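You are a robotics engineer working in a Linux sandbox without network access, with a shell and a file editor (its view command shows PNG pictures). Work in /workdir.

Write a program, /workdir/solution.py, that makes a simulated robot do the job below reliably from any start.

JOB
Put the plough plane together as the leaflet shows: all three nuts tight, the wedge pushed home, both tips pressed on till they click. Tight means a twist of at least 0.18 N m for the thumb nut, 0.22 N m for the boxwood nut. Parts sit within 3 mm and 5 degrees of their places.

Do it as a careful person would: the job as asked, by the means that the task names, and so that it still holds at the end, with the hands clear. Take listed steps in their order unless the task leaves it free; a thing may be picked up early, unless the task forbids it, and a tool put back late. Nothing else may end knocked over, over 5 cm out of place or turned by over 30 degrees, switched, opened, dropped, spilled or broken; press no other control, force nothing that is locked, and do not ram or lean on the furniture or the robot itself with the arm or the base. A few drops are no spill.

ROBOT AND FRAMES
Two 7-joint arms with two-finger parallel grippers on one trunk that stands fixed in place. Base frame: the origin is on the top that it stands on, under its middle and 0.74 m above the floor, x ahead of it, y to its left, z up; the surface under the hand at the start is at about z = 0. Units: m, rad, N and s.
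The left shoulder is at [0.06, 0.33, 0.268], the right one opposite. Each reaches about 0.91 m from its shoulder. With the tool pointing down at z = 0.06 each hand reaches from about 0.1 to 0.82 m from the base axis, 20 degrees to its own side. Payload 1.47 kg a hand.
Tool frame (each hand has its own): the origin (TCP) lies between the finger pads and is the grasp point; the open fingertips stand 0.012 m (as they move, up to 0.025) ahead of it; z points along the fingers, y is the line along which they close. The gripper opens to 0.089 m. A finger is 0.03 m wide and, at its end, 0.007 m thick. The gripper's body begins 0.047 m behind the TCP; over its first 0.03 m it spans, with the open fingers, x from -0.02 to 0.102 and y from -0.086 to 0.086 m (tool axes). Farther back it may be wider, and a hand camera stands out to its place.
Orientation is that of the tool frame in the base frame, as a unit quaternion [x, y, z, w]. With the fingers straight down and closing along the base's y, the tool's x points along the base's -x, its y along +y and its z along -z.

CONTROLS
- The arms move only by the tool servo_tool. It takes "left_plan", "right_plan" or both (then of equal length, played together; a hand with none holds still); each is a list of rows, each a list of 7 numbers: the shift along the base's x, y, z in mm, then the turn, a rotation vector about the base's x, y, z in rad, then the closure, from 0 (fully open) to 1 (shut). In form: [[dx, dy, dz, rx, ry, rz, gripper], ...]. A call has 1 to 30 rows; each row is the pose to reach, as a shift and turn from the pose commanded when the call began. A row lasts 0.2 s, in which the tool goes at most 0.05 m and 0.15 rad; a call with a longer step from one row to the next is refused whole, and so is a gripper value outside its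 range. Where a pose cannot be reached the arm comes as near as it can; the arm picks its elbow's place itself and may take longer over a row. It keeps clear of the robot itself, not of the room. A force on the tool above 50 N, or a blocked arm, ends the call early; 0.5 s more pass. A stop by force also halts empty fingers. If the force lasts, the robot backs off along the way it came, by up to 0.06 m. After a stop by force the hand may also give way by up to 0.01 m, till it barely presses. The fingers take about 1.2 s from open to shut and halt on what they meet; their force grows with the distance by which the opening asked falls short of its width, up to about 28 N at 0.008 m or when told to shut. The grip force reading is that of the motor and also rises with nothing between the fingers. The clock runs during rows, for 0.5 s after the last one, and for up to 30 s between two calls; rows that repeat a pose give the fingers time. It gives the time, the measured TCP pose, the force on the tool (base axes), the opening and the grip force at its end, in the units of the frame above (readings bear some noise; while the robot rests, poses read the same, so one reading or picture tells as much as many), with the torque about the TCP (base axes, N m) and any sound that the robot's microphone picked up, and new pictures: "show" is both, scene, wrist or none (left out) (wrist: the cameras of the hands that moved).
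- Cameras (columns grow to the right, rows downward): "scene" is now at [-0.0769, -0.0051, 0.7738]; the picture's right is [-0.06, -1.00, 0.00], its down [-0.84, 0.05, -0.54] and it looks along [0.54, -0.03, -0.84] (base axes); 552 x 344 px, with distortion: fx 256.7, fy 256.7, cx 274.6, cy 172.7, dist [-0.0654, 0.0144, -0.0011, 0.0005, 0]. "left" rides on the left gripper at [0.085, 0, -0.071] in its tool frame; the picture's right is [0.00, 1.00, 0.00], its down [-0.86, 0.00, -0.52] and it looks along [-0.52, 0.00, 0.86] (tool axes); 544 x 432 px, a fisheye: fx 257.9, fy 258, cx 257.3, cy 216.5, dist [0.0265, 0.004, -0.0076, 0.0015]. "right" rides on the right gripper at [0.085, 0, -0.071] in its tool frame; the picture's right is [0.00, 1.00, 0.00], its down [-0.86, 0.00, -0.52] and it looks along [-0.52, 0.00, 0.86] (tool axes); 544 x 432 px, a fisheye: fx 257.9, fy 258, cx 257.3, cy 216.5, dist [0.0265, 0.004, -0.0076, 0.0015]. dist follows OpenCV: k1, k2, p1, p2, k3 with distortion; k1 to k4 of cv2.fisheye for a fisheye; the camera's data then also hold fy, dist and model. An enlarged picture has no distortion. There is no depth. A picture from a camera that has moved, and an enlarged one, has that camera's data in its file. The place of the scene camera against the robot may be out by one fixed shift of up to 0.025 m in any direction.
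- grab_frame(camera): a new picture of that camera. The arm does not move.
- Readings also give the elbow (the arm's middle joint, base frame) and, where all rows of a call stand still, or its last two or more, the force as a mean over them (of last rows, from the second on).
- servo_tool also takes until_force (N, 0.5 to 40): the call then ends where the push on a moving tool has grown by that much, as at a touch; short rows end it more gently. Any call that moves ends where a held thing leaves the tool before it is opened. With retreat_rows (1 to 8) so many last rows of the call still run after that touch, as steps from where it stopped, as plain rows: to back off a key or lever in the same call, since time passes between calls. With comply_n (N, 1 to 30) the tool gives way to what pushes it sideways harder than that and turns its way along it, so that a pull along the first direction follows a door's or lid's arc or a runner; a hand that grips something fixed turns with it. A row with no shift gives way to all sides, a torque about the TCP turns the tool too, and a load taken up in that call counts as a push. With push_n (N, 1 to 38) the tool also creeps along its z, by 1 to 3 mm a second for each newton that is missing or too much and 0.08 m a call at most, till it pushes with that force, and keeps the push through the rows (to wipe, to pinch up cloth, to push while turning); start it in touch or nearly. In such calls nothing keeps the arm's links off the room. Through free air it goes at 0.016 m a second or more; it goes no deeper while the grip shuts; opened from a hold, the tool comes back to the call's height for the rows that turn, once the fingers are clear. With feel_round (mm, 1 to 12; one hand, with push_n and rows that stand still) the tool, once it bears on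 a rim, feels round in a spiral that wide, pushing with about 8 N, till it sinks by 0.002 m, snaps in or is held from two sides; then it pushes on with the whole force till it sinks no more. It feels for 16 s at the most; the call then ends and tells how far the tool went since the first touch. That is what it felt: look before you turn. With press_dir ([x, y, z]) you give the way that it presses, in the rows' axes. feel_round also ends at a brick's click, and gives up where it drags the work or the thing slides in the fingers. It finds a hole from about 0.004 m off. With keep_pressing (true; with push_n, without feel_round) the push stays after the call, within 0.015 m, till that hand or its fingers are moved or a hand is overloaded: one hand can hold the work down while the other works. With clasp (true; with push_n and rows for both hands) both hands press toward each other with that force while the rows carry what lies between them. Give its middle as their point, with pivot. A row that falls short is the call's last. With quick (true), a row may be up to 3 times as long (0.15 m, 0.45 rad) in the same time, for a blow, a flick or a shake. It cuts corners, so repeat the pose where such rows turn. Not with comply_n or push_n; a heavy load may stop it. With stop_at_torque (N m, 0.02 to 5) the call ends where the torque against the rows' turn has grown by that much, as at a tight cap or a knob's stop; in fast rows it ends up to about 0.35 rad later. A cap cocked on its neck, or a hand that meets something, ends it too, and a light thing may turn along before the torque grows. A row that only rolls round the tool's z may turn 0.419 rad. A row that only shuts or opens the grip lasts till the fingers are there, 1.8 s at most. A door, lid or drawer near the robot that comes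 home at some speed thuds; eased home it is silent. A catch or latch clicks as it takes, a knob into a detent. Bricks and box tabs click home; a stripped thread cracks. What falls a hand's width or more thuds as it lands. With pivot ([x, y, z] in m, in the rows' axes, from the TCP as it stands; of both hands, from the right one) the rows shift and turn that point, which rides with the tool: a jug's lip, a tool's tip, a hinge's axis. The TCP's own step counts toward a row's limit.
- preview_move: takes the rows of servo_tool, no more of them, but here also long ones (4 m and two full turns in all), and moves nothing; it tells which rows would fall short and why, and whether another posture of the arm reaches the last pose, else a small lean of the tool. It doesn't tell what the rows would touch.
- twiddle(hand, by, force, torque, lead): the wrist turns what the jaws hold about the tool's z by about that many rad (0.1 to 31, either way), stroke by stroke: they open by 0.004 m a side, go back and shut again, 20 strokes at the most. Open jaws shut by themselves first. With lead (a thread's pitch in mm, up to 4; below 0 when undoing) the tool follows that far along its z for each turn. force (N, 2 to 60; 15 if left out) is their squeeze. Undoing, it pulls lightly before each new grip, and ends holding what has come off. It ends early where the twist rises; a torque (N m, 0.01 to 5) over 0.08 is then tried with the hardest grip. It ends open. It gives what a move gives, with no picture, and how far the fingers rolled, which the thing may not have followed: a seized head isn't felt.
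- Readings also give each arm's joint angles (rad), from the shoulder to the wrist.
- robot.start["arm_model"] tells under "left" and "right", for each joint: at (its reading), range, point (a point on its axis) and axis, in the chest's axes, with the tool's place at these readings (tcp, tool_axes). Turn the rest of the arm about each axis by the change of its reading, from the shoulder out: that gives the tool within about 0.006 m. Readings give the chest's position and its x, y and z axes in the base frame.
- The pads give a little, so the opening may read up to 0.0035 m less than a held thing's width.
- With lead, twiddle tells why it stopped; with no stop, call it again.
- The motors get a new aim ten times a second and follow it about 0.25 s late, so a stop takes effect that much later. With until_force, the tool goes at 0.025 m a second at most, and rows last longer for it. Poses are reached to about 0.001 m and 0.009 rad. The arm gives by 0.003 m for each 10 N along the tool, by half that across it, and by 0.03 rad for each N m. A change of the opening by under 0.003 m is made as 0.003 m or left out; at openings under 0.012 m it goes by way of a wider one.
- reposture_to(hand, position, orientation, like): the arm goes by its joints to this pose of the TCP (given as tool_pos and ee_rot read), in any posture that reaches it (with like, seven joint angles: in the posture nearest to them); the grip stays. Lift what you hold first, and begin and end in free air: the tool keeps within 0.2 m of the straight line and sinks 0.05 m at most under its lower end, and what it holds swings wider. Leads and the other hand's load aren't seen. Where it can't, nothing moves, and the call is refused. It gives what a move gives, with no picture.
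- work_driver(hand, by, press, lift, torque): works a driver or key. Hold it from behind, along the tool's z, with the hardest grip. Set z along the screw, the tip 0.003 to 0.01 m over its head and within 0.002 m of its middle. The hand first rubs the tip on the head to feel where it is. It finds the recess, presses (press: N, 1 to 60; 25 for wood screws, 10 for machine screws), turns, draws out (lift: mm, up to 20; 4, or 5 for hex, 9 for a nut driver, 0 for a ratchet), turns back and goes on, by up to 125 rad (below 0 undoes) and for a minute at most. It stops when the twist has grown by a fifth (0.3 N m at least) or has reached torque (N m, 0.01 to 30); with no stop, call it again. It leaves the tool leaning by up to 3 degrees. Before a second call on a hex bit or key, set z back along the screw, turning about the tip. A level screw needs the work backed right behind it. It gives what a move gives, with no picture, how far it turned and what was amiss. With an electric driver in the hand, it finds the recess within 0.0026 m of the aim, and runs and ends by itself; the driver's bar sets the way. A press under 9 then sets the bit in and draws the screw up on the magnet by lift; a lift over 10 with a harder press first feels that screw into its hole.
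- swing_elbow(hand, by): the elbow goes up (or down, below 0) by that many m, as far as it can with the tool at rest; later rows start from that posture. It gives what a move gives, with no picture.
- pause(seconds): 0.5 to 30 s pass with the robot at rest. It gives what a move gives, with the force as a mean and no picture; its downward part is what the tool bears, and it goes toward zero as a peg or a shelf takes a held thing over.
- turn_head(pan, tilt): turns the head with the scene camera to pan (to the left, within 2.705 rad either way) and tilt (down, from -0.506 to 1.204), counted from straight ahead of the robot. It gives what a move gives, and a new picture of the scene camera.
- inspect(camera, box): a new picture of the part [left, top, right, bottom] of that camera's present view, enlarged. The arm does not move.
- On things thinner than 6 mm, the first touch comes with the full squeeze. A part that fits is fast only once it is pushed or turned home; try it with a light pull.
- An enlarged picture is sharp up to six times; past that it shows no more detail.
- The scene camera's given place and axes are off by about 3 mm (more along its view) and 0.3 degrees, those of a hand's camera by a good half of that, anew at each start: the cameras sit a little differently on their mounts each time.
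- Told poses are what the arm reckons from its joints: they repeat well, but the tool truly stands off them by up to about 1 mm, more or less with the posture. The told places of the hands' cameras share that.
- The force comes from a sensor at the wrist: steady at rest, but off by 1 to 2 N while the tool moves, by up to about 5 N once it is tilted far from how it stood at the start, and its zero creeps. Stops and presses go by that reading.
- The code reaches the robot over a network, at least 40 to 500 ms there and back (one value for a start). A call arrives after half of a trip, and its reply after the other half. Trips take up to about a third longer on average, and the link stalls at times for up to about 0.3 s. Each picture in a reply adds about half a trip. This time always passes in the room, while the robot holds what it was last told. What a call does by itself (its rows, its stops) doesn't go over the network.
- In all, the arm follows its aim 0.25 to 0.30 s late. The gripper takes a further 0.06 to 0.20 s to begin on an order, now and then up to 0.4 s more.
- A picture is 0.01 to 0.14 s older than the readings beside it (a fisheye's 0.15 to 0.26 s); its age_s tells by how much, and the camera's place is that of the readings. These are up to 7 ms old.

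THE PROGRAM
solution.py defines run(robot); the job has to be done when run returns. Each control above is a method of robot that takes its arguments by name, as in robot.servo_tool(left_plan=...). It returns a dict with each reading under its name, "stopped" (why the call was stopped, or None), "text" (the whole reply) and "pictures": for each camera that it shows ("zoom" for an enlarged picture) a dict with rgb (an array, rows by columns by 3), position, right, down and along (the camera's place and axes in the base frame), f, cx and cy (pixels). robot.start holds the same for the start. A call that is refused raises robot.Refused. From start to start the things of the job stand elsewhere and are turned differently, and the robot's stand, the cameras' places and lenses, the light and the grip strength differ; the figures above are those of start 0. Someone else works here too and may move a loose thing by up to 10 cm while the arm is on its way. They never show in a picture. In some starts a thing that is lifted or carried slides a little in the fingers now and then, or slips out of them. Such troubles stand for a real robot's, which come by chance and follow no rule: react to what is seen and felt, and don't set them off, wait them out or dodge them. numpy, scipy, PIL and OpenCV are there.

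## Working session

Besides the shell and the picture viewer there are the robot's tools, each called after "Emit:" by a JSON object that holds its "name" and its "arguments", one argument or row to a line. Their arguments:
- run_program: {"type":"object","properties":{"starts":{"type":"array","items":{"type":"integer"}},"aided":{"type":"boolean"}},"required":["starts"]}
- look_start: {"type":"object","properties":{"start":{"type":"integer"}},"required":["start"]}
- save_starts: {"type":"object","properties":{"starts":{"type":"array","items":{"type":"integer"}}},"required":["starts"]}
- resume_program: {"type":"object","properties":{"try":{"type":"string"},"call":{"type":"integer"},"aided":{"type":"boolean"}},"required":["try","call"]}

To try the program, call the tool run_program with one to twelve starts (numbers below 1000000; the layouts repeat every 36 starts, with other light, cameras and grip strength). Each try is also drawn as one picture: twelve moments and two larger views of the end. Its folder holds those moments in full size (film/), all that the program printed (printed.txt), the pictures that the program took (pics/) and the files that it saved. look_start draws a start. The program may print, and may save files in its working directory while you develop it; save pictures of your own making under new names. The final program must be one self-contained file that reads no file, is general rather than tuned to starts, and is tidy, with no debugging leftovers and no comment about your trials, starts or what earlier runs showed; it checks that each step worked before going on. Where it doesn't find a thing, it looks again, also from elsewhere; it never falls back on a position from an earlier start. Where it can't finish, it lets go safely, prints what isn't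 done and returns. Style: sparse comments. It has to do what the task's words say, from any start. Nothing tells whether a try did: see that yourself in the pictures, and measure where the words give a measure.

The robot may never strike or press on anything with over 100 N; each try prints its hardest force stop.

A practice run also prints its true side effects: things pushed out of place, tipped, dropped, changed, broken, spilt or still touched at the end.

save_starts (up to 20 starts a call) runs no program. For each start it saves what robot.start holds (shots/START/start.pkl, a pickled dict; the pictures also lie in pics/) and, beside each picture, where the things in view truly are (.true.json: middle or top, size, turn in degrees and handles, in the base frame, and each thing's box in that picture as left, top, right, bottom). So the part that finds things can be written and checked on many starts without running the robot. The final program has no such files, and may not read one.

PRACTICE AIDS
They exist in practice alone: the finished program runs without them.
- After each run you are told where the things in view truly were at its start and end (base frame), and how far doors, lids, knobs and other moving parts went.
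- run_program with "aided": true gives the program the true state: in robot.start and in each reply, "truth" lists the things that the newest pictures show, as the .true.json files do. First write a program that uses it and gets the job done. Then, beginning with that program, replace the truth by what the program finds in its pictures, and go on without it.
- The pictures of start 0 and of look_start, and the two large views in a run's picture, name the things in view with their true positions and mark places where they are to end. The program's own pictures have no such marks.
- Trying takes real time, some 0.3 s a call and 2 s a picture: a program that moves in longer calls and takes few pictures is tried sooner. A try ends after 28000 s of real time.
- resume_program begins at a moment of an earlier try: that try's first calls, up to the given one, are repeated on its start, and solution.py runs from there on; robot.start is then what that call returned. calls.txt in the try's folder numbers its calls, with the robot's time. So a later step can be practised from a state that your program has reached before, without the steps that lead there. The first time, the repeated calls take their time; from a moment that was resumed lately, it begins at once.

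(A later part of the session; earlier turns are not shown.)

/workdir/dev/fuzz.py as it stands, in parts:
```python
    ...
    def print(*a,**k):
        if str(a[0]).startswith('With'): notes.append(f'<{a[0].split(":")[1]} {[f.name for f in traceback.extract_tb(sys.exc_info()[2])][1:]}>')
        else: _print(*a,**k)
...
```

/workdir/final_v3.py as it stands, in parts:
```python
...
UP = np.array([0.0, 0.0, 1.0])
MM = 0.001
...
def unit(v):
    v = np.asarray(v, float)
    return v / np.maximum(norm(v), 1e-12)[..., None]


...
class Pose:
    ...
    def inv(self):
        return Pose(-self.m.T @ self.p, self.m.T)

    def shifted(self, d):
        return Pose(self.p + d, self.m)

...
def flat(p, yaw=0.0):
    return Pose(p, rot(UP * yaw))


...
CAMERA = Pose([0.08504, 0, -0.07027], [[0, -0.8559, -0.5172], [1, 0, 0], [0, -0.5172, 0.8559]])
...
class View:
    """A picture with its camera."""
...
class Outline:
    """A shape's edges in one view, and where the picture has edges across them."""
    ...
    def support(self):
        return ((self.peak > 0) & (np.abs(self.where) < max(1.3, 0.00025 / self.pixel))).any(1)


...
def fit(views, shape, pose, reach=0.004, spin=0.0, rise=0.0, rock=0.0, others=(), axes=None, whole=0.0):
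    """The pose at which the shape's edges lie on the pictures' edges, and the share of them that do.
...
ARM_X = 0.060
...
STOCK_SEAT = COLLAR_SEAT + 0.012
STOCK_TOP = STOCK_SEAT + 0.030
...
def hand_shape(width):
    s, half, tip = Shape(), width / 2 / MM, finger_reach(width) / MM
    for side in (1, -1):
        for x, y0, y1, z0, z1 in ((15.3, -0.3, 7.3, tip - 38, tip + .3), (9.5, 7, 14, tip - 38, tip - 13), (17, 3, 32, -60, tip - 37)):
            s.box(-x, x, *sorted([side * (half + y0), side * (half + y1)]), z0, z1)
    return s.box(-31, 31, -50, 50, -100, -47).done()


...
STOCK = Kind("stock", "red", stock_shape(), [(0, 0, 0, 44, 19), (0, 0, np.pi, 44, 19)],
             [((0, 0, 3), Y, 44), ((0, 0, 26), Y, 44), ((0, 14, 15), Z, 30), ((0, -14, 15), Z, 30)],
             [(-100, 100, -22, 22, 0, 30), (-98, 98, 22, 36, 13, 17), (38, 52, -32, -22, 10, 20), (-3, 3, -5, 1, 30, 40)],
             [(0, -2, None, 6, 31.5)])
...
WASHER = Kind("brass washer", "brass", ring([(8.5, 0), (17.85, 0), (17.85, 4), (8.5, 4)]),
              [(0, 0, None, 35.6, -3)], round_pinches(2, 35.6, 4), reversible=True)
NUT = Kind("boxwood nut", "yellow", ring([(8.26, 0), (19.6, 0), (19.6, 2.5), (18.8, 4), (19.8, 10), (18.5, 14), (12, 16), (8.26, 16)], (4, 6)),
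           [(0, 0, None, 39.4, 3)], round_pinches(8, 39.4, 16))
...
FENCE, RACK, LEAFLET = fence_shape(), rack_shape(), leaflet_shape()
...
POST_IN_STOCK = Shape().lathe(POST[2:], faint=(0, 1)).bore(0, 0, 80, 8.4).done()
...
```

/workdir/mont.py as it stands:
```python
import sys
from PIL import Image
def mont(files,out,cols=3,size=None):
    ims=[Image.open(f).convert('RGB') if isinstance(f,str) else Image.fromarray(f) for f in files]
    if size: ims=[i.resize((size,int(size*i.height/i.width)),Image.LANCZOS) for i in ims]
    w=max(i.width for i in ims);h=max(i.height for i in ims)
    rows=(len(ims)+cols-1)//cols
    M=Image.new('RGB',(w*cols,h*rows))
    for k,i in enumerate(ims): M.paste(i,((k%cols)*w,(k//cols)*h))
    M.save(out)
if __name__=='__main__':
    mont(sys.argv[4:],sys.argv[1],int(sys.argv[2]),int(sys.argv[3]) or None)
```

```bash
cd /workdir && sed -n 256,515p solution.py; sed -n 590,592p solution.py; sed -n 710,782p solution.py; sed -n 1756,1764p solution.py
```

```text
class Shape:
    """Faces that hide what lies behind them and edges that show in a picture; sizes are given in mm."""

    def __init__(self):
        self.faces, self.edges = [], []

    def face(self, *corners):
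        c = np.array(corners) * MM
        self.faces += [(c[0], a, b) for a, b in zip(c[1:], c[2:])]

    def edge(self, a, b, n1, n2, sharp=True):
        self.edges.append([np.array(a) * MM, np.array(b) * MM, unit(n1), unit(n2), np.full(3, float(sharp))])

    def prism(self, outline, z0, z1, foot=True):
        """An upright prism on an anticlockwise outline."""
        low, high = (np.c_[outline, np.full(len(outline), float(z))] for z in (z0, z1))
        sides = unit(np.cross(np.roll(low, -1, 0) - low, UP))
        for i in range(len(low)):
            k = (i + 1) % len(low)
            self.face(low[i], low[k], high[k], high[i])
            self.face(high.mean(0), high[i], high[k])
            self.face(low.mean(0), low[k], low[i])
            self.edge(high[i], high[k], sides[i], UP)
            self.edge(low[i], high[i], sides[i], sides[i - 1], sides[i] @ sides[i - 1] < 0.8)
            if foot:
                self.edge(low[i], low[k], sides[i], -UP)
        return self

    def box(self, x0, x1, y0, y1, z0, z1, foot=True):
        return self.prism([(x0, y0), (x1, y0), (x1, y1), (x0, y1)], z0, z1, foot)

    def lathe(self, profile, x=0.0, y=0.0, faint=(), n=32):
        """A turned part; its profile of (radius, height) runs up the outside and over the top."""
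        out = np.array([level(a) for a in np.arange(n) * 2 * np.pi / n])
        mid = unit(out + np.roll(out, -1, 0))
        rings = [out * r * 1.003 + [x, y, z] for r, z in profile]
        normals = [unit(mid * (z1 - z0) - UP * (r1 - r0)) for (r0, z0), (r1, z1) in zip(profile, profile[1:])]
        for j, ring in enumerate(rings):
            for i in range(n):
                k = (i + 1) % n
                if j < len(normals):
                    self.face(ring[i], ring[k], rings[j + 1][k], rings[j + 1][i])
                    if profile[j + 1][1] > profile[j][1] + 0.05:
                        self.edge(ring[i], rings[j + 1][i], normals[j][i], normals[j][i - 1], False)
                if profile[j][0] > 0:
                    self.edge(ring[i], ring[k], normals[max(j - 1, 0)][i], normals[min(j, len(normals) - 1)][i], j not in faint)
        return self

    def mark(self, points, normal):
        """A closed line on a face."""
        for a, b in zip(points, np.roll(points, -1, 0)):
            self.edge(a, b, normal, normal)
        return self

    def bore(self, x, y, top, radius):
        for z, normal in ((top, UP), (0, -UP)):
            self.mark([level(a) * radius * 1.003 + [x, y, z] for a in np.arange(32) * np.pi / 16], normal)
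        return self

    def done(self):
        self.faces, self.edges = np.array(self.faces), np.array(self.edges)
        return self

    def samples(self, eye, spacing):
        """Points and directions along the edges that can show from `eye`."""
        a, b, n1, n2, sharp = self.edges.transpose(1, 0, 2)
        view = unit(eye - (a + b) / 2)
        f1, f2 = (view * n1).sum(1), (view * n2).sum(1)
        shows = ((f1 * f2 < 0) | ((sharp[:, 0] > 0) & (np.maximum(f1, f2) > 0.1))) & (norm(b - a) > 1e-5)
        counts = np.where(shows, np.maximum(1, np.round(norm(b - a) / spacing)), 0).astype(int)
        index = np.repeat(np.arange(len(a)), counts)
        t = (np.arange(len(index)) - np.repeat(np.cumsum(counts) - counts, counts) + 0.5) / counts[index]
        return a[index] + t[:, None] * (b - a)[index], unit(b - a)[index]


def hidden(eye, points, faces, slack=0.0004):
    """Which points lie behind one of the triangles."""
    a, b, c = (faces - eye).transpose(1, 0, 2)
    volume = (a * np.cross(b, c)).sum(1)
    keep = np.abs(volume) > 1e-14
    planes = [(np.cross(u, v)[keep] / volume[keep, None]).astype(np.float32) for u, v in ((a, b), (b, c), (c, a))]
    d = points - eye
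    d = (d * (1 - slack / norm(d))[:, None]).astype(np.float32)
    u, v, w = (d @ x.T for x in planes)
    return ((u >= 0) & (v >= 0) & (w >= 0) & (u + v + w > 1)).any(1)


class View:
    """A picture with its camera."""

    def __init__(self, picture, blockers=()):
        self.rgb = picture["rgb"]
        axes = Rotation.from_matrix(np.array([picture["right"], picture["down"], picture["along"]]).T).as_matrix()
        self.told = self.pose = Pose(picture["position"], axes)
        self.f = vec(picture["f"], picture.get("fy", picture["f"]))
        self.centre = vec(picture["cx"], picture["cy"])
        self.model, self.dist = picture.get("model"), picture.get("dist")
        self.blockers = list(blockers)
        self.cache = {}

    def project(self, points):
        v = self.pose.inv()(points)
        n = v[..., :2] / np.maximum(v[..., 2:], 1e-3)
        r = np.maximum(norm(n), 1e-9)[..., None]
        if self.model == "fisheye":
            a = np.arctan(r)
            n = n / r * a * (1 + sum(k * a ** (2 * i + 2) for i, k in enumerate(self.dist)))
        elif self.model:
            r = np.minimum(r, 1.6)
            n = n * (1 + self.dist[0] * r ** 2 + self.dist[1] * r ** 4)
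        return n * self.f + self.centre

    def inside(self, uv, border=2):
        height, width = self.rgb.shape[:2]
        ok = ((uv >= border) & (uv <= vec(width, height) - 1 - border)).all(-1)
        return ok & (norm(uv - self.centre) < 265) if self.model == "fisheye" else ok

    def pixel(self, point):
        """The size of a pixel at this point."""
        v = self.pose.inv()(point)
        return (norm(v) if self.model == "fisheye" else v[2]) / self.f[0]

    def gradients(self):
        if "gradients" not in self.cache:
            image = cv2.GaussianBlur(self.rgb.astype(np.float32), (0, 0), 1.1)
            grey = image.mean(2, keepdims=True)
            image = grey + 2.0 * (image - grey)
            scale = 16 * np.sqrt(cv2.GaussianBlur(grey, (0, 0), 6) + 10)[..., None]
            gx, gy = (cv2.Sobel(image, cv2.CV_32F, dx, 1 - dx, ksize=3) / scale for dx in (1, 0))
            self.cache["gradients"] = gx, gy, max(0.05, 2.5 * np.median(np.sqrt((gx ** 2 + gy ** 2).sum(2))))
        return self.cache["gradients"]


class Outline:
    """A shape's edges in one view, and where the picture has edges across them."""

    def __init__(self, view, shape, pose, reach, others=()):
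        pixel = view.pixel(pose(shape.edges[:, 0].mean(0)))
        points, along = shape.samples(pose.inv()(view.pose.p), max(0.0008, 4 * pixel))
        keep = ~hidden(pose.inv()(view.pose.p), points, shape.faces)
        points, along, self.whole = pose(points), along @ pose.m.T, keep.sum()
        uv = view.project(points)
        keep &= view.inside(uv, 4)
        for thing, place in [*others, *view.blockers]:
            if keep.any():
                keep[keep] = ~hidden(place.inv()(view.pose.p), place.inv()(points[keep]), thing.faces)
        self.view, self.points, self.uv, self.pixel = view, points[keep], uv[keep], pixel
        tangent = unit(view.project(self.points + 1e-4 * along[keep]) - self.uv)
        self.normal = tangent[:, ::-1] * [1, -1]
        self.pull = np.stack([((view.project(self.points + 1e-5 * e) - self.uv) * self.normal).sum(1) / 1e-5
                              for e in np.eye(3)], 1)
        self.span = int(np.clip(1.2 * reach / pixel, 5, 150))
        offsets = np.arange(-self.span, self.span + 1)
        self.peak = self.where = np.zeros((0, len(offsets)))
        if not keep.any():
            return
        gx, gy, floor = view.gradients()
        across = alongside = 0
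        for side in (-1.5, 0, 1.5):
            at = (self.uv + side * tangent)[:, None] + offsets[:, None] * self.normal[:, None]
            x, y = (cv2.remap(g, at.astype(np.float32), None, cv2.INTER_CUBIC) for g in (gx, gy))
            across = across + x * self.normal[:, :1, None] + y * self.normal[:, 1:, None]
            alongside = alongside + x * tangent[:, :1, None] + y * tangent[:, 1:, None]
        r, stray = norm(across) / 3, norm(alongside) / 3
        before, after = np.roll(r, 1, 1), np.roll(r, -1, 1)
        top = (r > before) & (r >= after) & (r > floor) & (stray < 0.5 * r) & (np.abs(offsets) < self.span)
        self.peak = top * r / (r + 3 * floor)
        self.where = offsets + top * 0.5 * (before - after) / np.minimum(before - 2 * r + after, -1e-6)

    def jacobian(self, about):
        return np.c_[self.pull, np.cross(self.points - about, self.pull)]

    def scores(self, shifts, tolerance):
        """Edge evidence for each row of shifts (pixels along the normals)."""
        soft = ndimage.maximum_filter1d(self.peak, 2 * int(tolerance / 2) + 1, 1)
        soft = ndimage.gaussian_filter1d(soft, max(0.6, tolerance / 2), 1)
        index = np.clip(np.rint(shifts).astype(int) + self.span, 0, 2 * self.span)
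        return soft[np.arange(len(soft)), index].sum(1)

    def match(self, shift, sigma):
        """The likely offset of each edge point, and the trust in it."""
        w = self.peak * np.exp(-0.5 * ((self.where - shift[:, None]) / sigma) ** 2)
        total = w.sum(1)
        return (w * self.where).sum(1) / np.maximum(total, 1e-9), total / (total + 0.15)

    def support(self):
        return ((self.peak > 0) & (np.abs(self.where) < max(1.3, 0.00025 / self.pixel))).any(1)


def settle(outlines, jacobians, prior, start, widest):
    """Least squares on the edges, with a window that narrows; `prior` is the spread of each unknown."""
    x = np.array(start, float)
    for share in (1, 0.7, 0.5, 0.35, 0.25, 0.15, 0, 0):
        a, b = np.diag(1 / np.array(prior) ** 2), np.zeros(len(x))
        for o, jac in zip(outlines, jacobians):
            sigma = max(1.2, 0.00015 / o.pixel, share * widest / o.pixel)
            target, trust = o.match(jac @ x, sigma)
            weighted = jac.T * trust * 0.3 / max(1.0, 0.00015 / o.pixel) ** 2
            a, b = a + weighted @ jac, b + weighted @ target
        x = np.linalg.solve(a, b)
    return x, np.linalg.inv(a)


def best_of(fits):
    return max(fits, key=lambda pair: pair[1], default=(None, 0.0))


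def borrowed(views, shape, pose, others):
    """The share of a shape's edges in these pictures that run along edges of other things, and so prove nothing."""
    shared = []
    for view in views:
        own = Outline(view, shape, pose, 0.001, others)
        along = np.zeros(len(own.uv), bool)
        for thing, place in others:
            key = id(thing), place.p.tobytes()
            if key not in view.cache:
                view.cache[key] = Outline(view, thing, place, 0.001)
            other = view.cache[key]
            d = own.uv[:, None] - other.uv
            near = (np.abs((d * other.normal).sum(2)) < max(1.5, 0.0008 / own.pixel)) & (norm(d) < 4)
            along |= (near & (np.abs(own.normal @ other.normal.T) > 0.97)).any(1)
        shared += list(along & own.support())
    return np.mean(shared or 0)


def fit(views, shape, pose, reach=0.004, spin=0.0, rise=0.0, rock=0.0, others=(), axes=None, whole=0.0):
    """The pose at which the shape's edges lie on the pictures' edges, and the share of them that do.

    The search covers `reach` sideways and `spin` in yaw; `rise` and `rock` are the spreads of height and tilt.
    At least the share `whole` of the edges counts, hidden or not.
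    """
    axes = np.eye(3) if axes is None else axes
    basis = np.kron(np.eye(2), axes)
    prior = np.maximum(vec(reach, reach, rise, *np.broadcast_to(rock, 2), spin), 1e-6)
    for stage in range(3):
        outlines = [Outline(v, shape, pose, 0.002, others) for v in views]
        points = np.vstack([o.points for o in outlines])
        if len(points) < 12:
            return pose, 0.0
        about = points.mean(0) if spin else pose.p
        lever = np.sqrt((norm(points - about) ** 2).mean())
        start, cell = np.zeros(6), max(reach / 10, spin * lever / 10)
        if stage == 0:
            outlines = [Outline(v, shape, pose, 1.4 * reach + 1.5 * spin * lever, others) for v in views]
        outlines = [o for o in outlines if len(o.points)]
        jacobians = [o.jacobian(about) @ basis for o in outlines]
        if stage == 0:
            side = np.linspace(-reach, reach, 2 * int(round(reach / cell)) + 1)
            turns = np.linspace(-spin, spin, 2 * int(round(spin * lever / cell)) + 1)
            tries = np.insert(grid(side, side, turns), [2, 2, 2], 0, 1)
            start = tries[np.argmax(sum(o.scores(tries @ j.T, cell / o.pixel) for o, j in zip(outlines, jacobians)))]
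        x, _ = settle(outlines, jacobians, prior, start, (1.5 * cell, 0.0005, 0.0003)[stage])
        x = basis @ x
        pose = pose.turned(x[3:], about).shifted(x[:3])
    outlines = [Outline(v, shape, pose, 0.001, others) for v in views]
    support = np.concatenate([o.support() for o in outlines])
    return pose, support.sum() / max(len(support), whole * outlines[0].whole) if len(support) >= 12 else 0.0


# ---------------------------------------------------------------- the parts, measured in mm
def ring(profile, faint=()):
    return Shape().lathe(profile + profile[:1] * (profile[0][0] > 0), faint=faint).done()

class Part:
    def __init__(self, kind, pose):
        self.kind, self.pose = kind, pose
        self.held = self.moved = self.fitted = self.confirmed = False
        self.balks = Counter()

    def distance(self, points):
        return self.kind.distance(self.pose, points)

    @property
    def fallen(self):
        return bool(self.pose.m[2, 2] < 0.8)

    @property
    def middle(self):
        return self.pose(self.kind.middle)

    @property
    def corners(self):
        return self.pose(self.kind.corners)


class Room:
    """What stands on and round the table."""

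    def __init__(self):
        self.fence = self.rack = self.leaflet = None
        self.parts, self.lost = [], []

    def shapes(self, *skip):
        fixed = [(FENCE, self.fence), (RACK, self.rack), (LEAFLET, self.leaflet), (MAST, Pose())]
        return [(shape, pose) for shape, pose in fixed if pose is not None and shape not in skip] + [
            (part.kind.shape, part.pose) for part in self.parts if part not in skip]

    def mislaid(self, kind):
        """Whether a part of this kind has gone astray, and so may have fallen over."""
        return any(part.kind is kind for part in self.lost)

    def covers(self):
        """The parts that may lie on top of others, which hardly shows from afar."""
        return [part for part in self.parts if part.kind is STOP and not part.moved]

    def forget(self, part):
        self.parts.remove(part)
        self.lost.append(part)

    def far_things(self, points):
        """Distance to the head's mast, the walls and the leaflet, whose foot the fingers may come closer to."""
        mast = [drum_distance(points, np.zeros(3), .053, .05), drum_distance(points, np.zeros(3), .046, .09),
                box_distance(points, Pose(), [-.13, -.027, .08], [.076, .027, .105])]
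        d = [np.min(mast, 0) + 0.006, rod_distance(points, [0, 0, .1], [-.17, 0, .75], .025), points[..., 0] + 0.28]
        if self.fence is not None:
            d.append(WALL - self.fence.inv()(points)[..., 1])
        if self.leaflet is not None:
            x, y, z = np.moveaxis(self.leaflet.inv()(points), -1, 0)
            slope = -y * np.cos(LEAFLET_LEAN) + z * np.sin(LEAFLET_LEAN)
            face = np.stack([np.abs(x) - .22, slope + np.interp(z, [.01, .07], [.012, -.001]), z - .267], -1)
            d.append(norm(np.maximum(face, 0)) + np.minimum(face.max(-1), 0))
        return np.min(d, 0)

    def near_things(self, points, skip=None, table=True):
        """Distance to the table, the jig, the rack and the parts."""
        d = [points[..., 2] + (0 if table else 1)]
        if self.fence is not None:
            d += [box_distance(points, self.fence, low, high) for low, high in FENCE_BOXES]
            d += [drum_distance(points, self.fence([x, 0, 0]), .008, ARM_TOP) for x in (-ARM_X, ARM_X)]
        if self.rack is not None:
            d += [box_distance(points, self.rack, low, high) for low, high in RACK_BOXES]
            d += [drum_distance(points, self.rack(peg.p * [1, 1, 0]), .0073, .023) for peg in PEGS]
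        d += [part.distance(points) for part in self.parts if part is not skip and not part.held]
        return np.min(d, 0)


class Seat:
    """Where a part belongs in the fence's frame, from where it gets there, and how it is begun and finished."""

    def __init__(self, kind, place, depth, begin, finish, yaw=0.0, way=UP):
        self.kind, self.pose, self.depth, self.way = kind, flat(place, yaw), depth, way
        self.begin, self.finish = begin, finish
        self.on_stock = kind in (STOP, THUMB, WEDGE)
        self.part = self.place = self.sweep = self.hub = None
        self.tries = self.starts = 0
```

```bash
cd /workdir && cat dev/dbg.py dev/truth.py; grep -n "DBG" dev/h_job.py | head -60; sed -n "$(grep -n 'def zoom' solution.py | cut -d: -f1),+32p" solution.py
```

```text
import pickle as _pk, time as _tm, os as _os, json as _js
from PIL import Image as _Im
np.set_printoptions(precision=2, suppress=True, linewidth=200, floatmode='fixed')
_LOG=open('log.txt','w')
_SEEN=[]; _N=[0]; _T0=_tm.time()
def log(*a):
    print(*[round(x,2) if isinstance(x,float) else x for x in a],file=_LOG); _LOG.flush()
_SKIP=('left_','right_','chest','head pan','time_s','left joints allow','right joints allow')
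def debug_call(rig,name,args,reply):
    _N[0]+=1; rig.truth=reply.get('truth') or getattr(rig,'truth',[])
    if _N[0]==1: _SEEN.extend((t['name'],vec(*t['centre'])) for t in rig.robot.start.get('truth') or [])
    for t in reply.get('truth') or []:
        c=vec(*t['centre'])
        if not any(n==t['name'] and norm(c-p)<.004 for n,p in _SEEN):
            _SEEN.append((t['name'],c))
            if c[2]<.03 or t['tilt']>10: log('    TRUTH new',t['name'],c/MM,'yaw',t['yaw'],'tilt',t['tilt'])
    if name=='inspect': return
    h=args.get('hand') or args.get('camera') or ('left' if 'left_plan' in args else 'right')
    a={k:(len(v) if k.endswith('plan') else np.round(v,3).tolist() if isinstance(v,list) else v) for k,v in args.items() if k not in('hand','orientation','position')}
    extra=[l for l in reply['text'].split('\n') if not l.startswith(_SKIP)]
    s=''
    if h in HANDS and h+'_tool_pos' in reply:
        s=f"p{reply[h+'_tool_pos']} F{reply[h+'_force']} T{reply[h+'_ft_torque']} w{reply[h+'_grip_width']} g{reply[h+'_finger_force']}"
    log(f"  #{_N[0]} t{reply.get('time_s')} r{_tm.time()-_T0:.0f} {name[:5]} {' '.join(f'{k}={v}' for k,v in a.items())} {s}".replace(', ',','),*extra)
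def keep(name,obj):
    _pk.dump(obj,open(name+'.pkl','wb'))
def show(name,rgb):
    _Im.fromarray(rgb).save(name+'.png')
def debug_picture(rig,camera,picture):
    d=dict(picture); d['camera']=camera; d['truth']=getattr(rig,'truth',[])
    if camera in HANDS:
        x=rig.reading(camera); d['tool']=(x.p,x.m,rig.width(camera)); d['lens_error']=rig.lens_error[camera]
    r=rig.room; d['parts']=[(p.kind.name,p.pose.p,p.pose.m,p.held,p.fitted) for p in r.parts]
    d['room']=[None if x is None else (x.p,x.m) for x in (r.fence,r.rack,r.leaflet)]
    d['rgb']=cv2.imencode('.png',d['rgb'])[1]
    keep(f'v{_N[0]:03d}',d)
def overlay(v,name,items):
    im=v.rgb.copy()
    for sh,po,*rest in items:
        o=Outline(v,sh,po,0.001,*rest)
        if len(o.uv)==0: continue
        for p,s in zip(o.uv,o.support()): cv2.circle(im,tuple(np.int32(p*16)),14,(0,255,0) if s else (255,0,0),-1,cv2.LINE_AA,4)
    _Im.fromarray(im).save(f'o{_N[0]:03d}_{name}.jpg',quality=90)
def note(*a): pass
def where():
    import traceback,sys
    return [f'{f.name}:{f.lineno}' for f in traceback.extract_tb(sys.exc_info()[2])][1:]
def truth_note(rig,kind,pose):
    T=[t for t in getattr(rig,'truth',[]) if kind.name in t['name']]
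    if not T: return ''
    t=min(T,key=lambda t:norm(vec(*t['centre'])-pose(kind.middle)))
    return f"[{kind.name[:5]} truth-seen {pose.m.T@(vec(*t['centre'])-pose(kind.middle))/MM if not kind.round else (vec(*t['centre'])-pose(kind.middle))/MM} tilt {t['tilt']}]"
_K={k.name:k for k in (COLLAR,STOCK,STOP,THUMB,WASHER,NUT,WEDGE,TIP)}
_RES=[None]
if RESUME: Job.find_fence=lambda s:None; _search=Job.search; Job.search=lambda s,*a,**k:_search(s,*a,**k) if a or k else None
def checkpoint(job,i):
    rig,room=job.rig,job.room; P=lambda x:None if x is None else (x.p,x.m); Q=lambda x:None if x is None else Pose(*x)
    if RESUME and _RES[0] is None:
        d=_pk.load(open(RESUME,'rb')); _RES[0]=d['i']; _N[0]=d['n']
        room.parts=[]
        for n,p,m,f in d['parts']: room.parts.append(Part(_K[n],Pose(p,m))); room.parts[-1].fitted=f
        room.fence,room.rack,room.leaflet=[Q(x) for x in d['room']]
        for s,(k,pl) in zip(job.seats,d['seats']): s.part=None if k is None else room.parts[k]; s.place=Q(pl)
        job.parked,job.calibrated,rig.lens_error,rig.closure,job.hand,rig.resting=d['misc']
        rig.lens={}
        for n,(shape,p,m,f,c,model,dist) in d['lens'].items():
            rig.lens[n]=View(dict(rgb=np.zeros(shape,np.uint8),position=p,right=m[:,0],down=m[:,1],along=m[:,2],f=f[0],fy=f[1],cx=c[0],cy=c[1],model=model,dist=dist))
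    if _RES[0] is not None and i<_RES[0]: return True
    if ONLY and i not in ONLY: return True
    if STOP_AT is not None and i>STOP_AT: return True
    keep(f'ck{i}',dict(i=i,n=_N[0],parts=[(p.kind.name,p.pose.p,p.pose.m,p.fitted) for p in room.parts],room=[P(x) for x in (room.fence,room.rack,room.leaflet)],
        seats=[(None if s.part is None else room.parts.index(s.part),P(s.place)) for s in job.seats],lens={n:(v.rgb.shape,v.told.p,v.told.m,v.f,v.centre,v.model,v.dist) for n,v in rig.lens.items()},misc=(job.parked,job.calibrated,rig.lens_error,rig.closure,job.hand,rig.resting)))
    log('checkpoint',i,'after call',_N[0])
    if STOP_AT is not None and i>=STOP_AT: return True
    return False
def dump(job,name,**more):
    rig,r=job.rig,job.room
    keep(f'{name}{_N[0]}',dict(state={k:v for k,v in rig.state.items() if k!='pictures'},parts=[(p.kind.name,p.pose.p,p.pose.m,p.held,p.fitted) for p in r.parts],
        room=[None if x is None else (x.p,x.m) for x in (r.fence,r.rack,r.leaflet)],load=rig.load,**more))
def from_truth(room,things):
    names={'spacer collar':COLLAR,'plough stock':STOCK,'depth stop':STOP,'thumb nut':THUMB,'brass washer':WASHER,'boxwood nut':NUT,'wedge':WEDGE,'arm tip':TIP}
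    for t in things:
        yaw=np.radians(t['yaw']); c=vec(*t['centre'])
        if t['name']=='plough fence':
            room.fence=flat([c[0],c[1],0],yaw)*Pose([0,-0.021,0]); room.rack=room.fence*Pose([0.195,-0.07,0])
        elif t['name']=='leaflet': room.leaflet=flat([c[0],c[1],0],yaw)*Pose([0,-0.0965,0])
        elif t['name'] in names:
            k=names[t['name']]; p=flat(c,yaw+np.pi*(k is WEDGE))*Pose(-k.middle)
            if p.p[2]<0.002: p.p[2]=0
            room.parts.append(Part(k,p))
52:        log('calib', h, -tool.inv()(seen.p) / MM, support)  #DBG
63:                log('via')  #DBG
64:                dump(self, 'noway', h=h, options=[((g.p, g.m), [(x.p, x.m) for x in then]) for g, then in options])  #DBG
104:        log('fence', seen.p, [(x.p, round(s, 2)) for x, s in fits])  #DBG
141:            log('leaflet', pose and pose.p, support)  #DBG
146:            log('rack', pose and pose.p, support)  #DBG
162:        log('noticed', *[f'{p.kind.name} {p.pose.p / MM} {getattr(p, "support", 0):.2f};' for p in room.parts if not p.fitted], 'missing', [k.name for k in self.missing()])  #DBG
192:        log('look', kind.name, (pose.p - part.pose.p) / MM, np.degrees(wrap(pose.yaw - part.pose.yaw)), support, 'tilt', np.degrees(np.arccos(np.clip(pose.m[2, 2], -1, 1))), truth_note(rig, kind, pose))  #DBG
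193:        overlay(view, 'look', [(kind.shape, pose, room.shapes(part))])  #DBG
214:            log('   lie', loose, np.degrees(np.arccos(np.clip(guess.m[2, 2], -1, 1))), support, contact / MM)  #DBG
440:        log('== pick', kind.name, part.pose.p, [(round(c, 2), g.hand, g.stance[1:]) for c, g in direct[:2]], 'leaning', [(p.kind.name, apart[p]) for p in leaning])  #DBG
466:        log('target', (pose.p - guess.p) / MM, np.degrees(wrap(pose.yaw - guess.yaw)), support)  #DBG
467:        self.drawn = shape, pose, others  #DBG
472:            log('  stud', (pose.p - seat.place.p) / MM, support)  #DBG
487:        log('held', flat([0, 0, 0], -heading(tool.m[:, 0]))(pose.p - expected.p) / MM, np.degrees(wrap(pose.yaw - expected.yaw)), support,  #DBG
488:            'free', flat([0, 0, 0], -heading(tool.m[:, 0]))(free.p - pose.p) / MM, np.degrees(tool.m.T @ rotvec(free.m @ pose.m.T)), better)  #DBG
510:            log('fence', (pose.p - room.fence.p) / MM, np.degrees(wrap(pose.yaw - room.fence.yaw)), support)  #DBG
518:        overlay(view, 'bring', [(part.kind.shape, part.pose), self.drawn])  #DBG
555:        log('gap', kind.name, best[0] and seat.place.inv()(best[0].p) / MM, best[1], best[0] and truth_note(rig, kind, best[0]), truth_note(rig, STOCK, seat.place * seat.pose.inv() * self.stock.pose) * seat.on_stock)  #DBG
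556:        overlay(view, 'gap', [(kind.shape, best[0] or seat.place, self.room.shapes(part)), self.drawn])  #DBG
576:            log('feel', index, 'in by', (seat.depth - left) / MM)  #DBG
596:            log('lift', lift / MM, 'short by', (rig.reading(h).p - goal.p) / MM)  #DBG
612:        log('pressed to', (rig.reading(h).p - goal.p) / MM)  #DBG
657:                log('round', (rig.pose(h).p - goal.p) / MM)  #DBG
665:        log('touch at', (rig.pose(h).p - goal.p) / MM)  #DBG
670:        log('pull', rig.force(h)[2] - idle)  #DBG
763:            log('pushed to', (rig.reading(h).p - home.p) @ way / MM)  #DBG
775:        log('tip at', (rig.reading(h).p - goal.p) / MM)  #DBG
837:                log('FAILED', failure, where())  #DBG
864:                if checkpoint(self, self.seats.index(seat)):  #DBG
865:                    continue  #DBG
    def zoom(self, camera, point, size):
        """An enlarged picture that takes in `size` round a point."""
        lens = self.lens[camera]
        lens.pose = self.pose(camera) * CAMERA if camera in HANDS else lens.told.shifted(self.lens_error[camera])
        frame = vec(*lens.rgb.shape[1::-1])
        half = np.minimum(size / 2 / lens.pixel(point), frame / 2)
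        middle = np.clip(lens.project(point), half, frame - half)
        picture = self.call("inspect", camera=camera, box=[int(x) for x in (*(middle - half), *(middle + half))])["pictures"]["zoom"]
        if camera in HANDS:
            return self.view(camera, picture)
        view = View(picture)
        view.pose = view.pose.shifted(self.lens_error[camera])
        return view

    def turn_head(self, pan, tilt):
        self.lens["scene"] = View(self.call("turn_head", pan=pan, tilt=tilt)["pictures"]["scene"])

    def balls(self, hands=HANDS):
        """The arms and the sockets behind their feet, as far as they may hide something."""
        sockets = [[*self.arms[h].shoulder[:2] - [0.08, 0], 0.05, 0.07] for h in HANDS]
        return np.vstack([sockets, *(np.c_[self.body(h)] for h in hands)])

    def hand_points(self, h, p, m, width=None, laden=True):
        balls = hand_balls(self.width(h) if width is None else width)
        balls = np.vstack([balls, self.load[h]]) if laden else balls
        return np.einsum("nab,kb->nka", m, balls[:, :3]) + p[:, None], balls[:, 3]

    def body(self, h):
        here = self.pose(h)
        points, radii = self.hand_points(h, *stacked([here]))
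        return np.vstack([self.arms[h].balls(self.joints(h))[0], points[0]]), np.r_[self.arms[h].radii, radii]

    def clearance(self, h, q, width=None, other=True):
```

```bash
cd /workdir && cat > /tmp/g315.py <<'E'
import sys,json; sys.path.insert(0,'/workdir')
src=open('/workdir/final_v3.py').read(); exec(src)
from PIL import Image
from mont import mont
np.set_printoptions(precision=2,suppress=True,linewidth=200)
def draw(v,items):
    im=cv2.resize(v.rgb,None,fx=2,fy=2,interpolation=cv2.INTER_CUBIC)
    for sh,po,*rest in items:
        o=Outline(v,sh,po,0.001,*rest)
        for p,s in zip(o.uv,o.support()): cv2.circle(im,tuple(np.int32(((p+.5)*2-.5)*16)),24,(0,255,0) if s else (255,0,0),-1,cv2.LINE_AA,4)
    return im
def load(run,n):
    d=json.load(open(f'/workdir/runs/{run}/pics/{n}_zoom.json')); d['rgb']=np.array(Image.open(f'/workdir/runs/{run}/pics/{n}_zoom.png').convert('RGB'))
    v=View(d); t=v.pose*CAMERA.inv(); v.blockers=[(hand_shape(0.044),t)]; return v
fence=flat([0.5,-0.035,0],np.pi)
ims=[]
for n,x in [(247,-1),(288,1),(291,1),(295,1),(310,1),(313,1),(317,1),(332,1),(335,1),(339,1)]:
    v=load('056_start315',n)
    seatpose=flat([x*ARM_X,0,STOCK_TOP+0.004]); place=fence*seatpose
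    nut=(NUT.shape,place); stock=(STOCK.shape,fence*Pose([0,-0.002,STOCK_SEAT])); wash=(WASHER.shape,fence*Pose([x*ARM_X,0,STOCK_TOP]))
    post=Pose(seatpose.p*[1,1,0])
    pose,sup=fit([v],POST_IN_STOCK,fence*post,0.0035,0,others=[nut,wash])
    print(n,'locate',(pose.p-(fence*post).p)/MM,round(sup,2),end=' | ')
    if sup>0.35: place=pose*post.inv()*seatpose
    across=unit(np.cross(UP,place.p-v.pose.p)); best=None,0
    for out in np.arange(0,0.029+0.004,0.004):
        r=fit([v],NUT.shape,place.shifted(UP*out),0.003,0,others=[(FENCE,fence),stock,wash],axes=np.c_[UP,across,np.cross(UP,across)])
        best=max(best,r,key=lambda p:p[1])
    print('nut',(best[0].p-place.p)/MM,round(best[1],2),end=' | ')
    r=fit([v],NUT.shape,fence*seatpose,0.004,0,others=[(FENCE,fence),stock,wash]); print('free xy',(r[0].p-(fence*seatpose).p)/MM,round(r[1],2))
    ims.append(draw(v,[(NUT.shape,best[0],[(FENCE,fence),stock,wash]),(POST_IN_STOCK,pose,[nut,wash])])[150:650,200:700])
mont(ims[:6],'/workdir/pics/m315b.png',3)
E
python3 /tmp/g315.py
```

```text
247 locate [-0.3  -3.83  0.  ] 0.65 | nut [0.08 0.01 0.9 ] 0.6 | free xy [ 0.   -4.36  0.  ] 0.56
288 locate [-1.58 -3.36 -0.  ] 0.66 | nut [0.02 0.   0.8 ] 0.62 | free xy [-1.52 -3.96 -0.  ] 0.54
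291 locate [-2.01 -2.55 -0.  ] 0.67 | nut [-0.02 -0.    0.38] 0.54 | free xy [-2.03 -2.91  0.  ] 0.54
295 locate [-0.5  -2.28 -0.  ] 0.64 | nut [0.06 0.07 0.34] 0.67 | free xy [-0.31 -2.33  0.  ] 0.66
310 locate [-2.16 -2.46 -0.  ] 0.59 | nut [-0.01  0.    0.53] 0.55 | free xy [-2.22 -2.95  0.  ] 0.58
313 locate [-2.4  -2.26 -0.  ] 0.61 | nut [ 0.01 -0.    0.51] 0.56 | free xy [-2.43 -2.84  0.  ] 0.57
317 locate [-0.67 -2.45 -0.  ] 0.66 | nut [0.07 0.07 0.26] 0.65 | free xy [-0.52 -2.46  0.  ] 0.64
332 locate [-1.84 -2.89 -0.  ] 0.62 | nut [-0.01  0.    1.  ] 0.58 | free xy [-1.89 -3.48  0.  ] 0.57
335 locate [-2.39 -1.72 -0.  ] 0.67 | nut [-0.03  0.    0.48] 0.59 | free xy [-2.46 -2.15  0.  ] 0.58
339 locate [-0.91 -1.9  -0.  ] 0.66 | nut [0.05 0.05 0.28] 0.65 | free xy [-0.75 -1.96  0.  ] 0.64
```

View /workdir/pics/m315b.png

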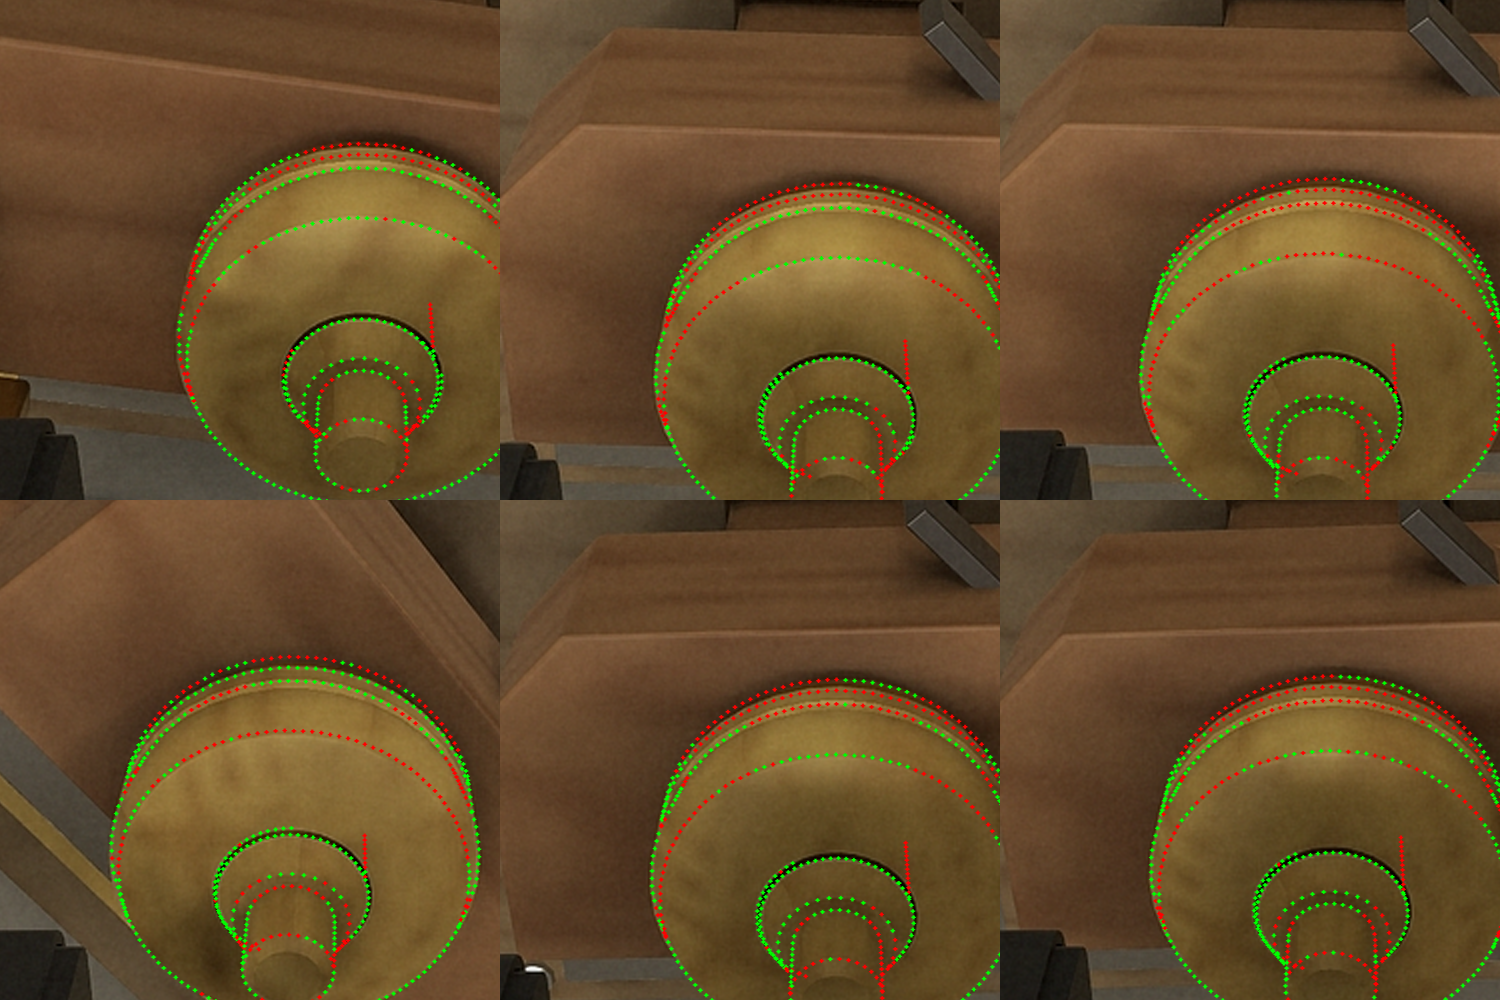

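```bash
cd /workdir && python3 - <<'E'
import json,numpy as np
for n in (214,247,254,288,291,295,310,313,317,332,335,339,344,348):
    d=json.load(open(f'runs/056_start315/pics/{n}_zoom.json')); p=np.array(d['position']); a=np.array(d['along'])
    print(n,np.round(p*1000,1),np.round((p+a*(0.104-p[2])/a[2])*1000,1),d['f'],d['cx'],d['cy'])
E
sed -n 1444,1526p solution.py; sed -n 1990,2090p solution.py; sed -n "$(grep -n 'def view' solution.py | cut -d: -f1),+14p" solution.py
```

```text
214 [517.4  40.4 234.1] [556.1 -27.2 104. ] 693.4 272.7 162.3
247 [547.5  48.8 221.4] [558.3 -21.5 104. ] 714.0 286.0 201.9
254 [417.   49.8 233.1] [436.9 -26.7 104. ] 693.4 272.7 162.3
288 [436.3  51.3 221.9] [439.  -19.4 104. ] 712.2 274.4 215.0
291 [437.8  53.7 223. ] [439.8 -17.5 104. ] 726.2 272.7 209.5
295 [371.4  21.4 223.4] [429.  -22.3 104. ] 726.2 272.7 209.5
310 [441.1  54.6 226. ] [440.  -19.1 104. ] 747.3 276.2 216.5
313 [442.6  54.7 223.8] [439.7 -17.7 104. ] 726.2 272.7 209.5
317 [374.6  24.7 223. ] [429.6 -21.6 104. ] 726.2 272.7 209.5
332 [442.5  54.8 226.4] [440.5 -18.8 104. ] 741.8 274.6 215.1
335 [443.9  54.7 222.9] [440.  -16.8 104. ] 726.2 272.7 209.5
339 [374.8  24.6 223.8] [429.4 -22.  104. ] 726.2 272.7 209.5
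344 [ 615.5 -174.5  141.4] [ 593.2 -170.1  104. ] 442.9 272.6 365.0
348 [457.4   7.2 155.4] [437.3  31.1 104. ] 227.1 274.9 330.1
class Hands:
    """Parks and moves the two arms, one at a time."""

    def __init__(self, robot):
        self.rig = Rig(robot)
        self.room = self.rig.room
        self.hand = None
        self.parked, self.calibrated = set(), set()
        self.grasp = self.carried = None
        self.chance = np.random.default_rng(0)

    @property
    def free_hand(self):
        """The hand that is farther from the wall."""
        return min(HANDS, key=lambda h: self.room.fence.inv()(self.rig.arms[h].shoulder)[1])

    def park(self, h):
        if h in self.parked:
            return
        rig, arm = self.rig, self.rig.arms[h]
        bearings = arm.side * vec(0.6, 0.3, 0, 0.9, -0.25, 1.3, 1.7)
        spots = [Pose(arm.shoulder + reach * level(b) + rise * UP, pointing(b))
                 for reach, rise in ((0.33, 0.17), (0.36, 0.09)) for b in bearings]
        costs = rate(rig, h, spots, OPEN) + 0.08 * np.arange(len(spots))
        self.go(h, [(spots[i], ()) for i in np.argsort(costs) if costs[i] < np.inf])
        self.parked.add(h)
        rig.resting[h] = rig.body(h)

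    def use(self, h):
        self.park(opposite(h))
        if h not in self.calibrated and h in self.parked:
            self.calibrate(h)
        self.parked.discard(h)
        self.hand = h

    def calibrate(self, h):
        """Find how the hand's camera truly sits, from where it sees the open fingertips."""
        rig = self.rig
        if rig.width(h) < OPEN - 0.002:
            rig.grip(h, OPEN)
        views = [rig.zoom(h, rig.pose(h)([0, y, 0.003]), 0.06) for y in (-0.047, 0.047)]
        tool = rig.pose(h)
        for view in views:
            view.blockers = []
        axes = tool.m @ CAMERA.m
        seen, support = best_of(fit(views, fingertip_shape(0.0888), tool.shifted(axes[:, 2] * depth), 0.007, rise=0.003, axes=axes)
                                for depth in (0, 0.003, -0.003, 0.006, -0.006))
        if support > 0.75:
            rig.lens_error[h] = -tool.inv()(seen.p)
            self.calibrated.add(h)

    def go(self, h, options):
        """Travel to the first goal to which there is a clear way, and tell which it was."""
        rig, shoulder = self.rig, self.rig.arms[h].shoulder
        bearing = heading(self.room.fence.p - shoulder)
        for via in (None, Pose((shoulder + 0.42 * level(bearing)) * [1, 1, 0] + 0.22 * UP, pointing(bearing))):
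            if via is not None and options:
                rig.travel(h, via)
            for i, (goal, then) in enumerate(options[:8]):
                legs = rig.plan(h, goal, then)
                if legs:
                    rig.travel(h, goal, then, legs)
                    return i
        raise Awkward(f"the {h} arm has no clear way")

    def look_out(self, point):
        """Pictures of a place from well above it, with the hand that gets there best."""
        rig, options = self.rig, {}
        for h in HANDS:
            poses = [Pose(point * [1, 1, 0] + 0.2 * UP - back * level(a), pointing(a, -lean))
                     for back, lean in ((0, 0), (-0.05, 0.1), (0.15, -0.6)) for a in ROUND[::2]]
            costs = rate(rig, h, poses, OPEN) + 0.02 * np.arange(len(poses)) + (h != self.hand) * 0.3 + (h != self.free_hand) * 0.4
            options[costs.min()] = h, [(poses[i], ()) for i in np.argsort(costs) if costs[i] < np.inf]
        h, goals = options[min(options)]
        self.use(h)
        self.go(h, goals)
        spots = flat(point, heading(rig.pose(h).m[:, 0]))(grid([-.09, .09], [-.1, .1], [0]))
        return [rig.zoom(h, spot, 0.23) for spot in spots]


# ---------------------------------------------------------------- looking

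NEEDED = {STOCK: 1, COLLAR: 2, NUT: 2, WASHER: 2, STOP: 1, THUMB: 1, WEDGE: 1, TIP: 2}
        for index in range(len(NUDGES)):
            aim = goal.shifted(self.nudge(seat, index, size))
            rig.move(h, aim.shifted(way * (seat.depth + 0.005)), 0.01)
            rig.move(h, aim.shifted(way * (seat.depth - inside)), 0.0006 * force, until_force=force)
            left = (rig.pose(h).p - goal.p) @ way
            if left < max(seat.depth - inside + 0.0015, rim - inside + 0.0015):
                return aim
            rim = max(rim, left)
            rig.shift(h, way * 0.004)
        raise Failed(f"the {seat.kind.name} does not go in")

    def leave_on(self, seat, slack=SLACK):
        seat.part = self.let_go(slack)
        seat.part.fitted = True

    def slide_on(self, seat):
        rig, h = self.rig, self.hand
        goal = self.feel_in(seat, self.bring(seat), 0.007 if seat.kind is STOP else 0.011, 5, 0.0016 if seat.kind is STOCK else 0.0012)
        lifts = np.arange(0, 0.02, 0.0005)
        spare = rig.hand_clearance(h, goal.p + lifts[:, None] * UP, np.tile(goal.m, (len(lifts), 1, 1)), self.grasp.width + SLACK)
        lift = lifts[np.argmax(spare > 0.001)]
        for twist in (0, 0, 0.05, -0.05):
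            low = goal.turned(UP * twist * (seat.kind is STOP), seat.place.p).shifted(UP * (lift - 0.002))
            rig.move(h, low, 0.005, until_force=7 if seat.kind is STOP else 18)
            if (rig.reading(h).p - goal.p)[2] < lift + 0.0015:
                break
        self.leave_on(seat)
        rig.move(h, goal.shifted(UP * (seat.depth + 0.012)))

    def touch(self, top, clear, opening, force):
        """Come down on a point from `clear` above it with the fingertips this far apart, and tell how far above it they stop."""
        rig, h = self.rig, self.hand
        goal = Pose(top + UP * finger_reach(opening), pointing(heading(rig.pose(h).m[:, 0])))
        above = goal.shifted(UP * (clear + 0.014))
        rig.move(h, Pose(rig.pose(h).p + UP * max(0, above.p[2] - rig.pose(h).p[2]), rig.pose(h).m))
        rig.grip(h, opening)
        rig.move(h, above, 0.01)
        rig.move(h, goal.shifted(-UP * 0.001 * force), 0.004, until_force=force)
        out = (rig.reading(h).p - goal.p)[2]
        rig.move(h, above.shifted(UP * 0.01))
        return out

    def press(self, seat, out, force):
        """Press the part down and tell how far it then stands out."""
        kind = seat.kind
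        top, opening = {STOCK: ([0, -0.002, 0.030], 0.013), STOP: ([0, 0, 0.0057], 0.0095)}.get(kind, (UP * kind.height, 0.021))
        out = self.touch(seat.place(top), max(out, seat.depth - kind.height), opening, force)
        if 0.0015 < abs(out) < 0.007:
            # So small a miss may be the hand's own error in height, which a touch on the end of a post shows.
            out -= self.touch(self.room.fence([np.copysign(ARM_X, seat.pose.p[0]), 0, ARM_TOP]), 0, 0, 15)
        return out

    def tamp(self, seat):
        """Make sure that the part lies on its seat: by sight or, where that leaves a doubt, by pressing it down."""
        part = seat.part
        pose, support = self.sight(seat)
        seen = (pose.p - seat.place.p)[2] if support > 0.42 else -np.inf
        out = seen if seen > -0.002 else seat.depth
        for force in (15, 25):
            if out > 0.0015:
                out = self.press(seat, out, force)
        part.pose = pose if abs(seen - out) < 0.003 else seat.place.shifted(UP * out)
        if out < -0.0025:
            seat.part = None
            self.lose(part, "is not on its seat")
        if out > 0.002:
            part.fitted, seat.part = False, None
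            raise Failed(f"the {seat.kind.name} does not go down")

    def start_nut(self, seat):
        rig, h, thread = self.rig, self.hand, THREADS[seat.kind]
        goal = self.bring(seat)
        if seat.kind is NUT:
            goal = self.feel_in(seat, goal, 0.006, 4, 0.0012)
        else:
            goal = goal.shifted(self.nudge(seat, seat.starts - 1, 0.0009))
            rig.move(h, goal.shifted(UP * (seat.depth + 0.004)), 0.01)
        idle = rig.force(h)[2]
        for force in (5, 7, None):
            if force:
                rig.move(h, goal, 0.0025, until_force=force)
            else:
                rig.feel_round(h)
                goal = goal.shifted((rig.pose(h).p - goal.p) * [0.5, 0.5, 0])
            if (rig.pose(h).p - goal.p)[2] < thread.run + 0.0035:
                break
        else:
            raise Failed(f"the {seat.kind.name} does not get down to the thread")
        axis = goal(self.grasp.tool.inv().p)
        touch = goal.shifted(UP * ((rig.pose(h).p - goal.p)[2] - 0.001))
        rig.row(h, touch, self.grasp.width - 0.004)
        rig.follow(h, [touch.turned(-UP * a, axis).shifted(-UP * thread.pitch * a / 2 / np.pi)
                       for a in np.linspace(0, seat.sweep, int(seat.sweep / 0.14) + 2)], stop_at_torque=1.5 * thread.snug)
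        rig.shift(h, UP * 0.0055, rest=3)
        if rig.force(h)[2] - idle > -1.4:
            rig.grip(h, 0)
            raise Failed(f"the {seat.kind.name} has not taken the thread")
        seat.hub = heading(goal.m[:, 0])
        rig.shift(h, -UP * 0.004)
        self.leave_on(seat, 0.0065)
        seat.part.pose = seat.place.shifted(UP * (thread.run - thread.pitch * seat.sweep / 2 / np.pi))
    def view(self, h, picture):
        """A hand camera's picture; its place also tells the tool's place better than the plain reading does."""
        view, tool = View(picture), self.reading(h)
        tool = self.aim[h] = tool.shifted(view.pose.p - tool(CAMERA.p))
        view.pose = view.pose.shifted(tool.m @ self.lens_error[h])
        view.blockers = [(hand_shape(self.width(h)), tool)]
        return view

    def zoom(self, camera, point, size):
        """An enlarged picture that takes in `size` round a point."""
        lens = self.lens[camera]
        lens.pose = self.pose(camera) * CAMERA if camera in HANDS else lens.told.shifted(self.lens_error[camera])
        frame = vec(*lens.rgb.shape[1::-1])
        half = np.minimum(size / 2 / lens.pixel(point), frame / 2)
        middle = np.clip(lens.project(point), half, frame - half)
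```

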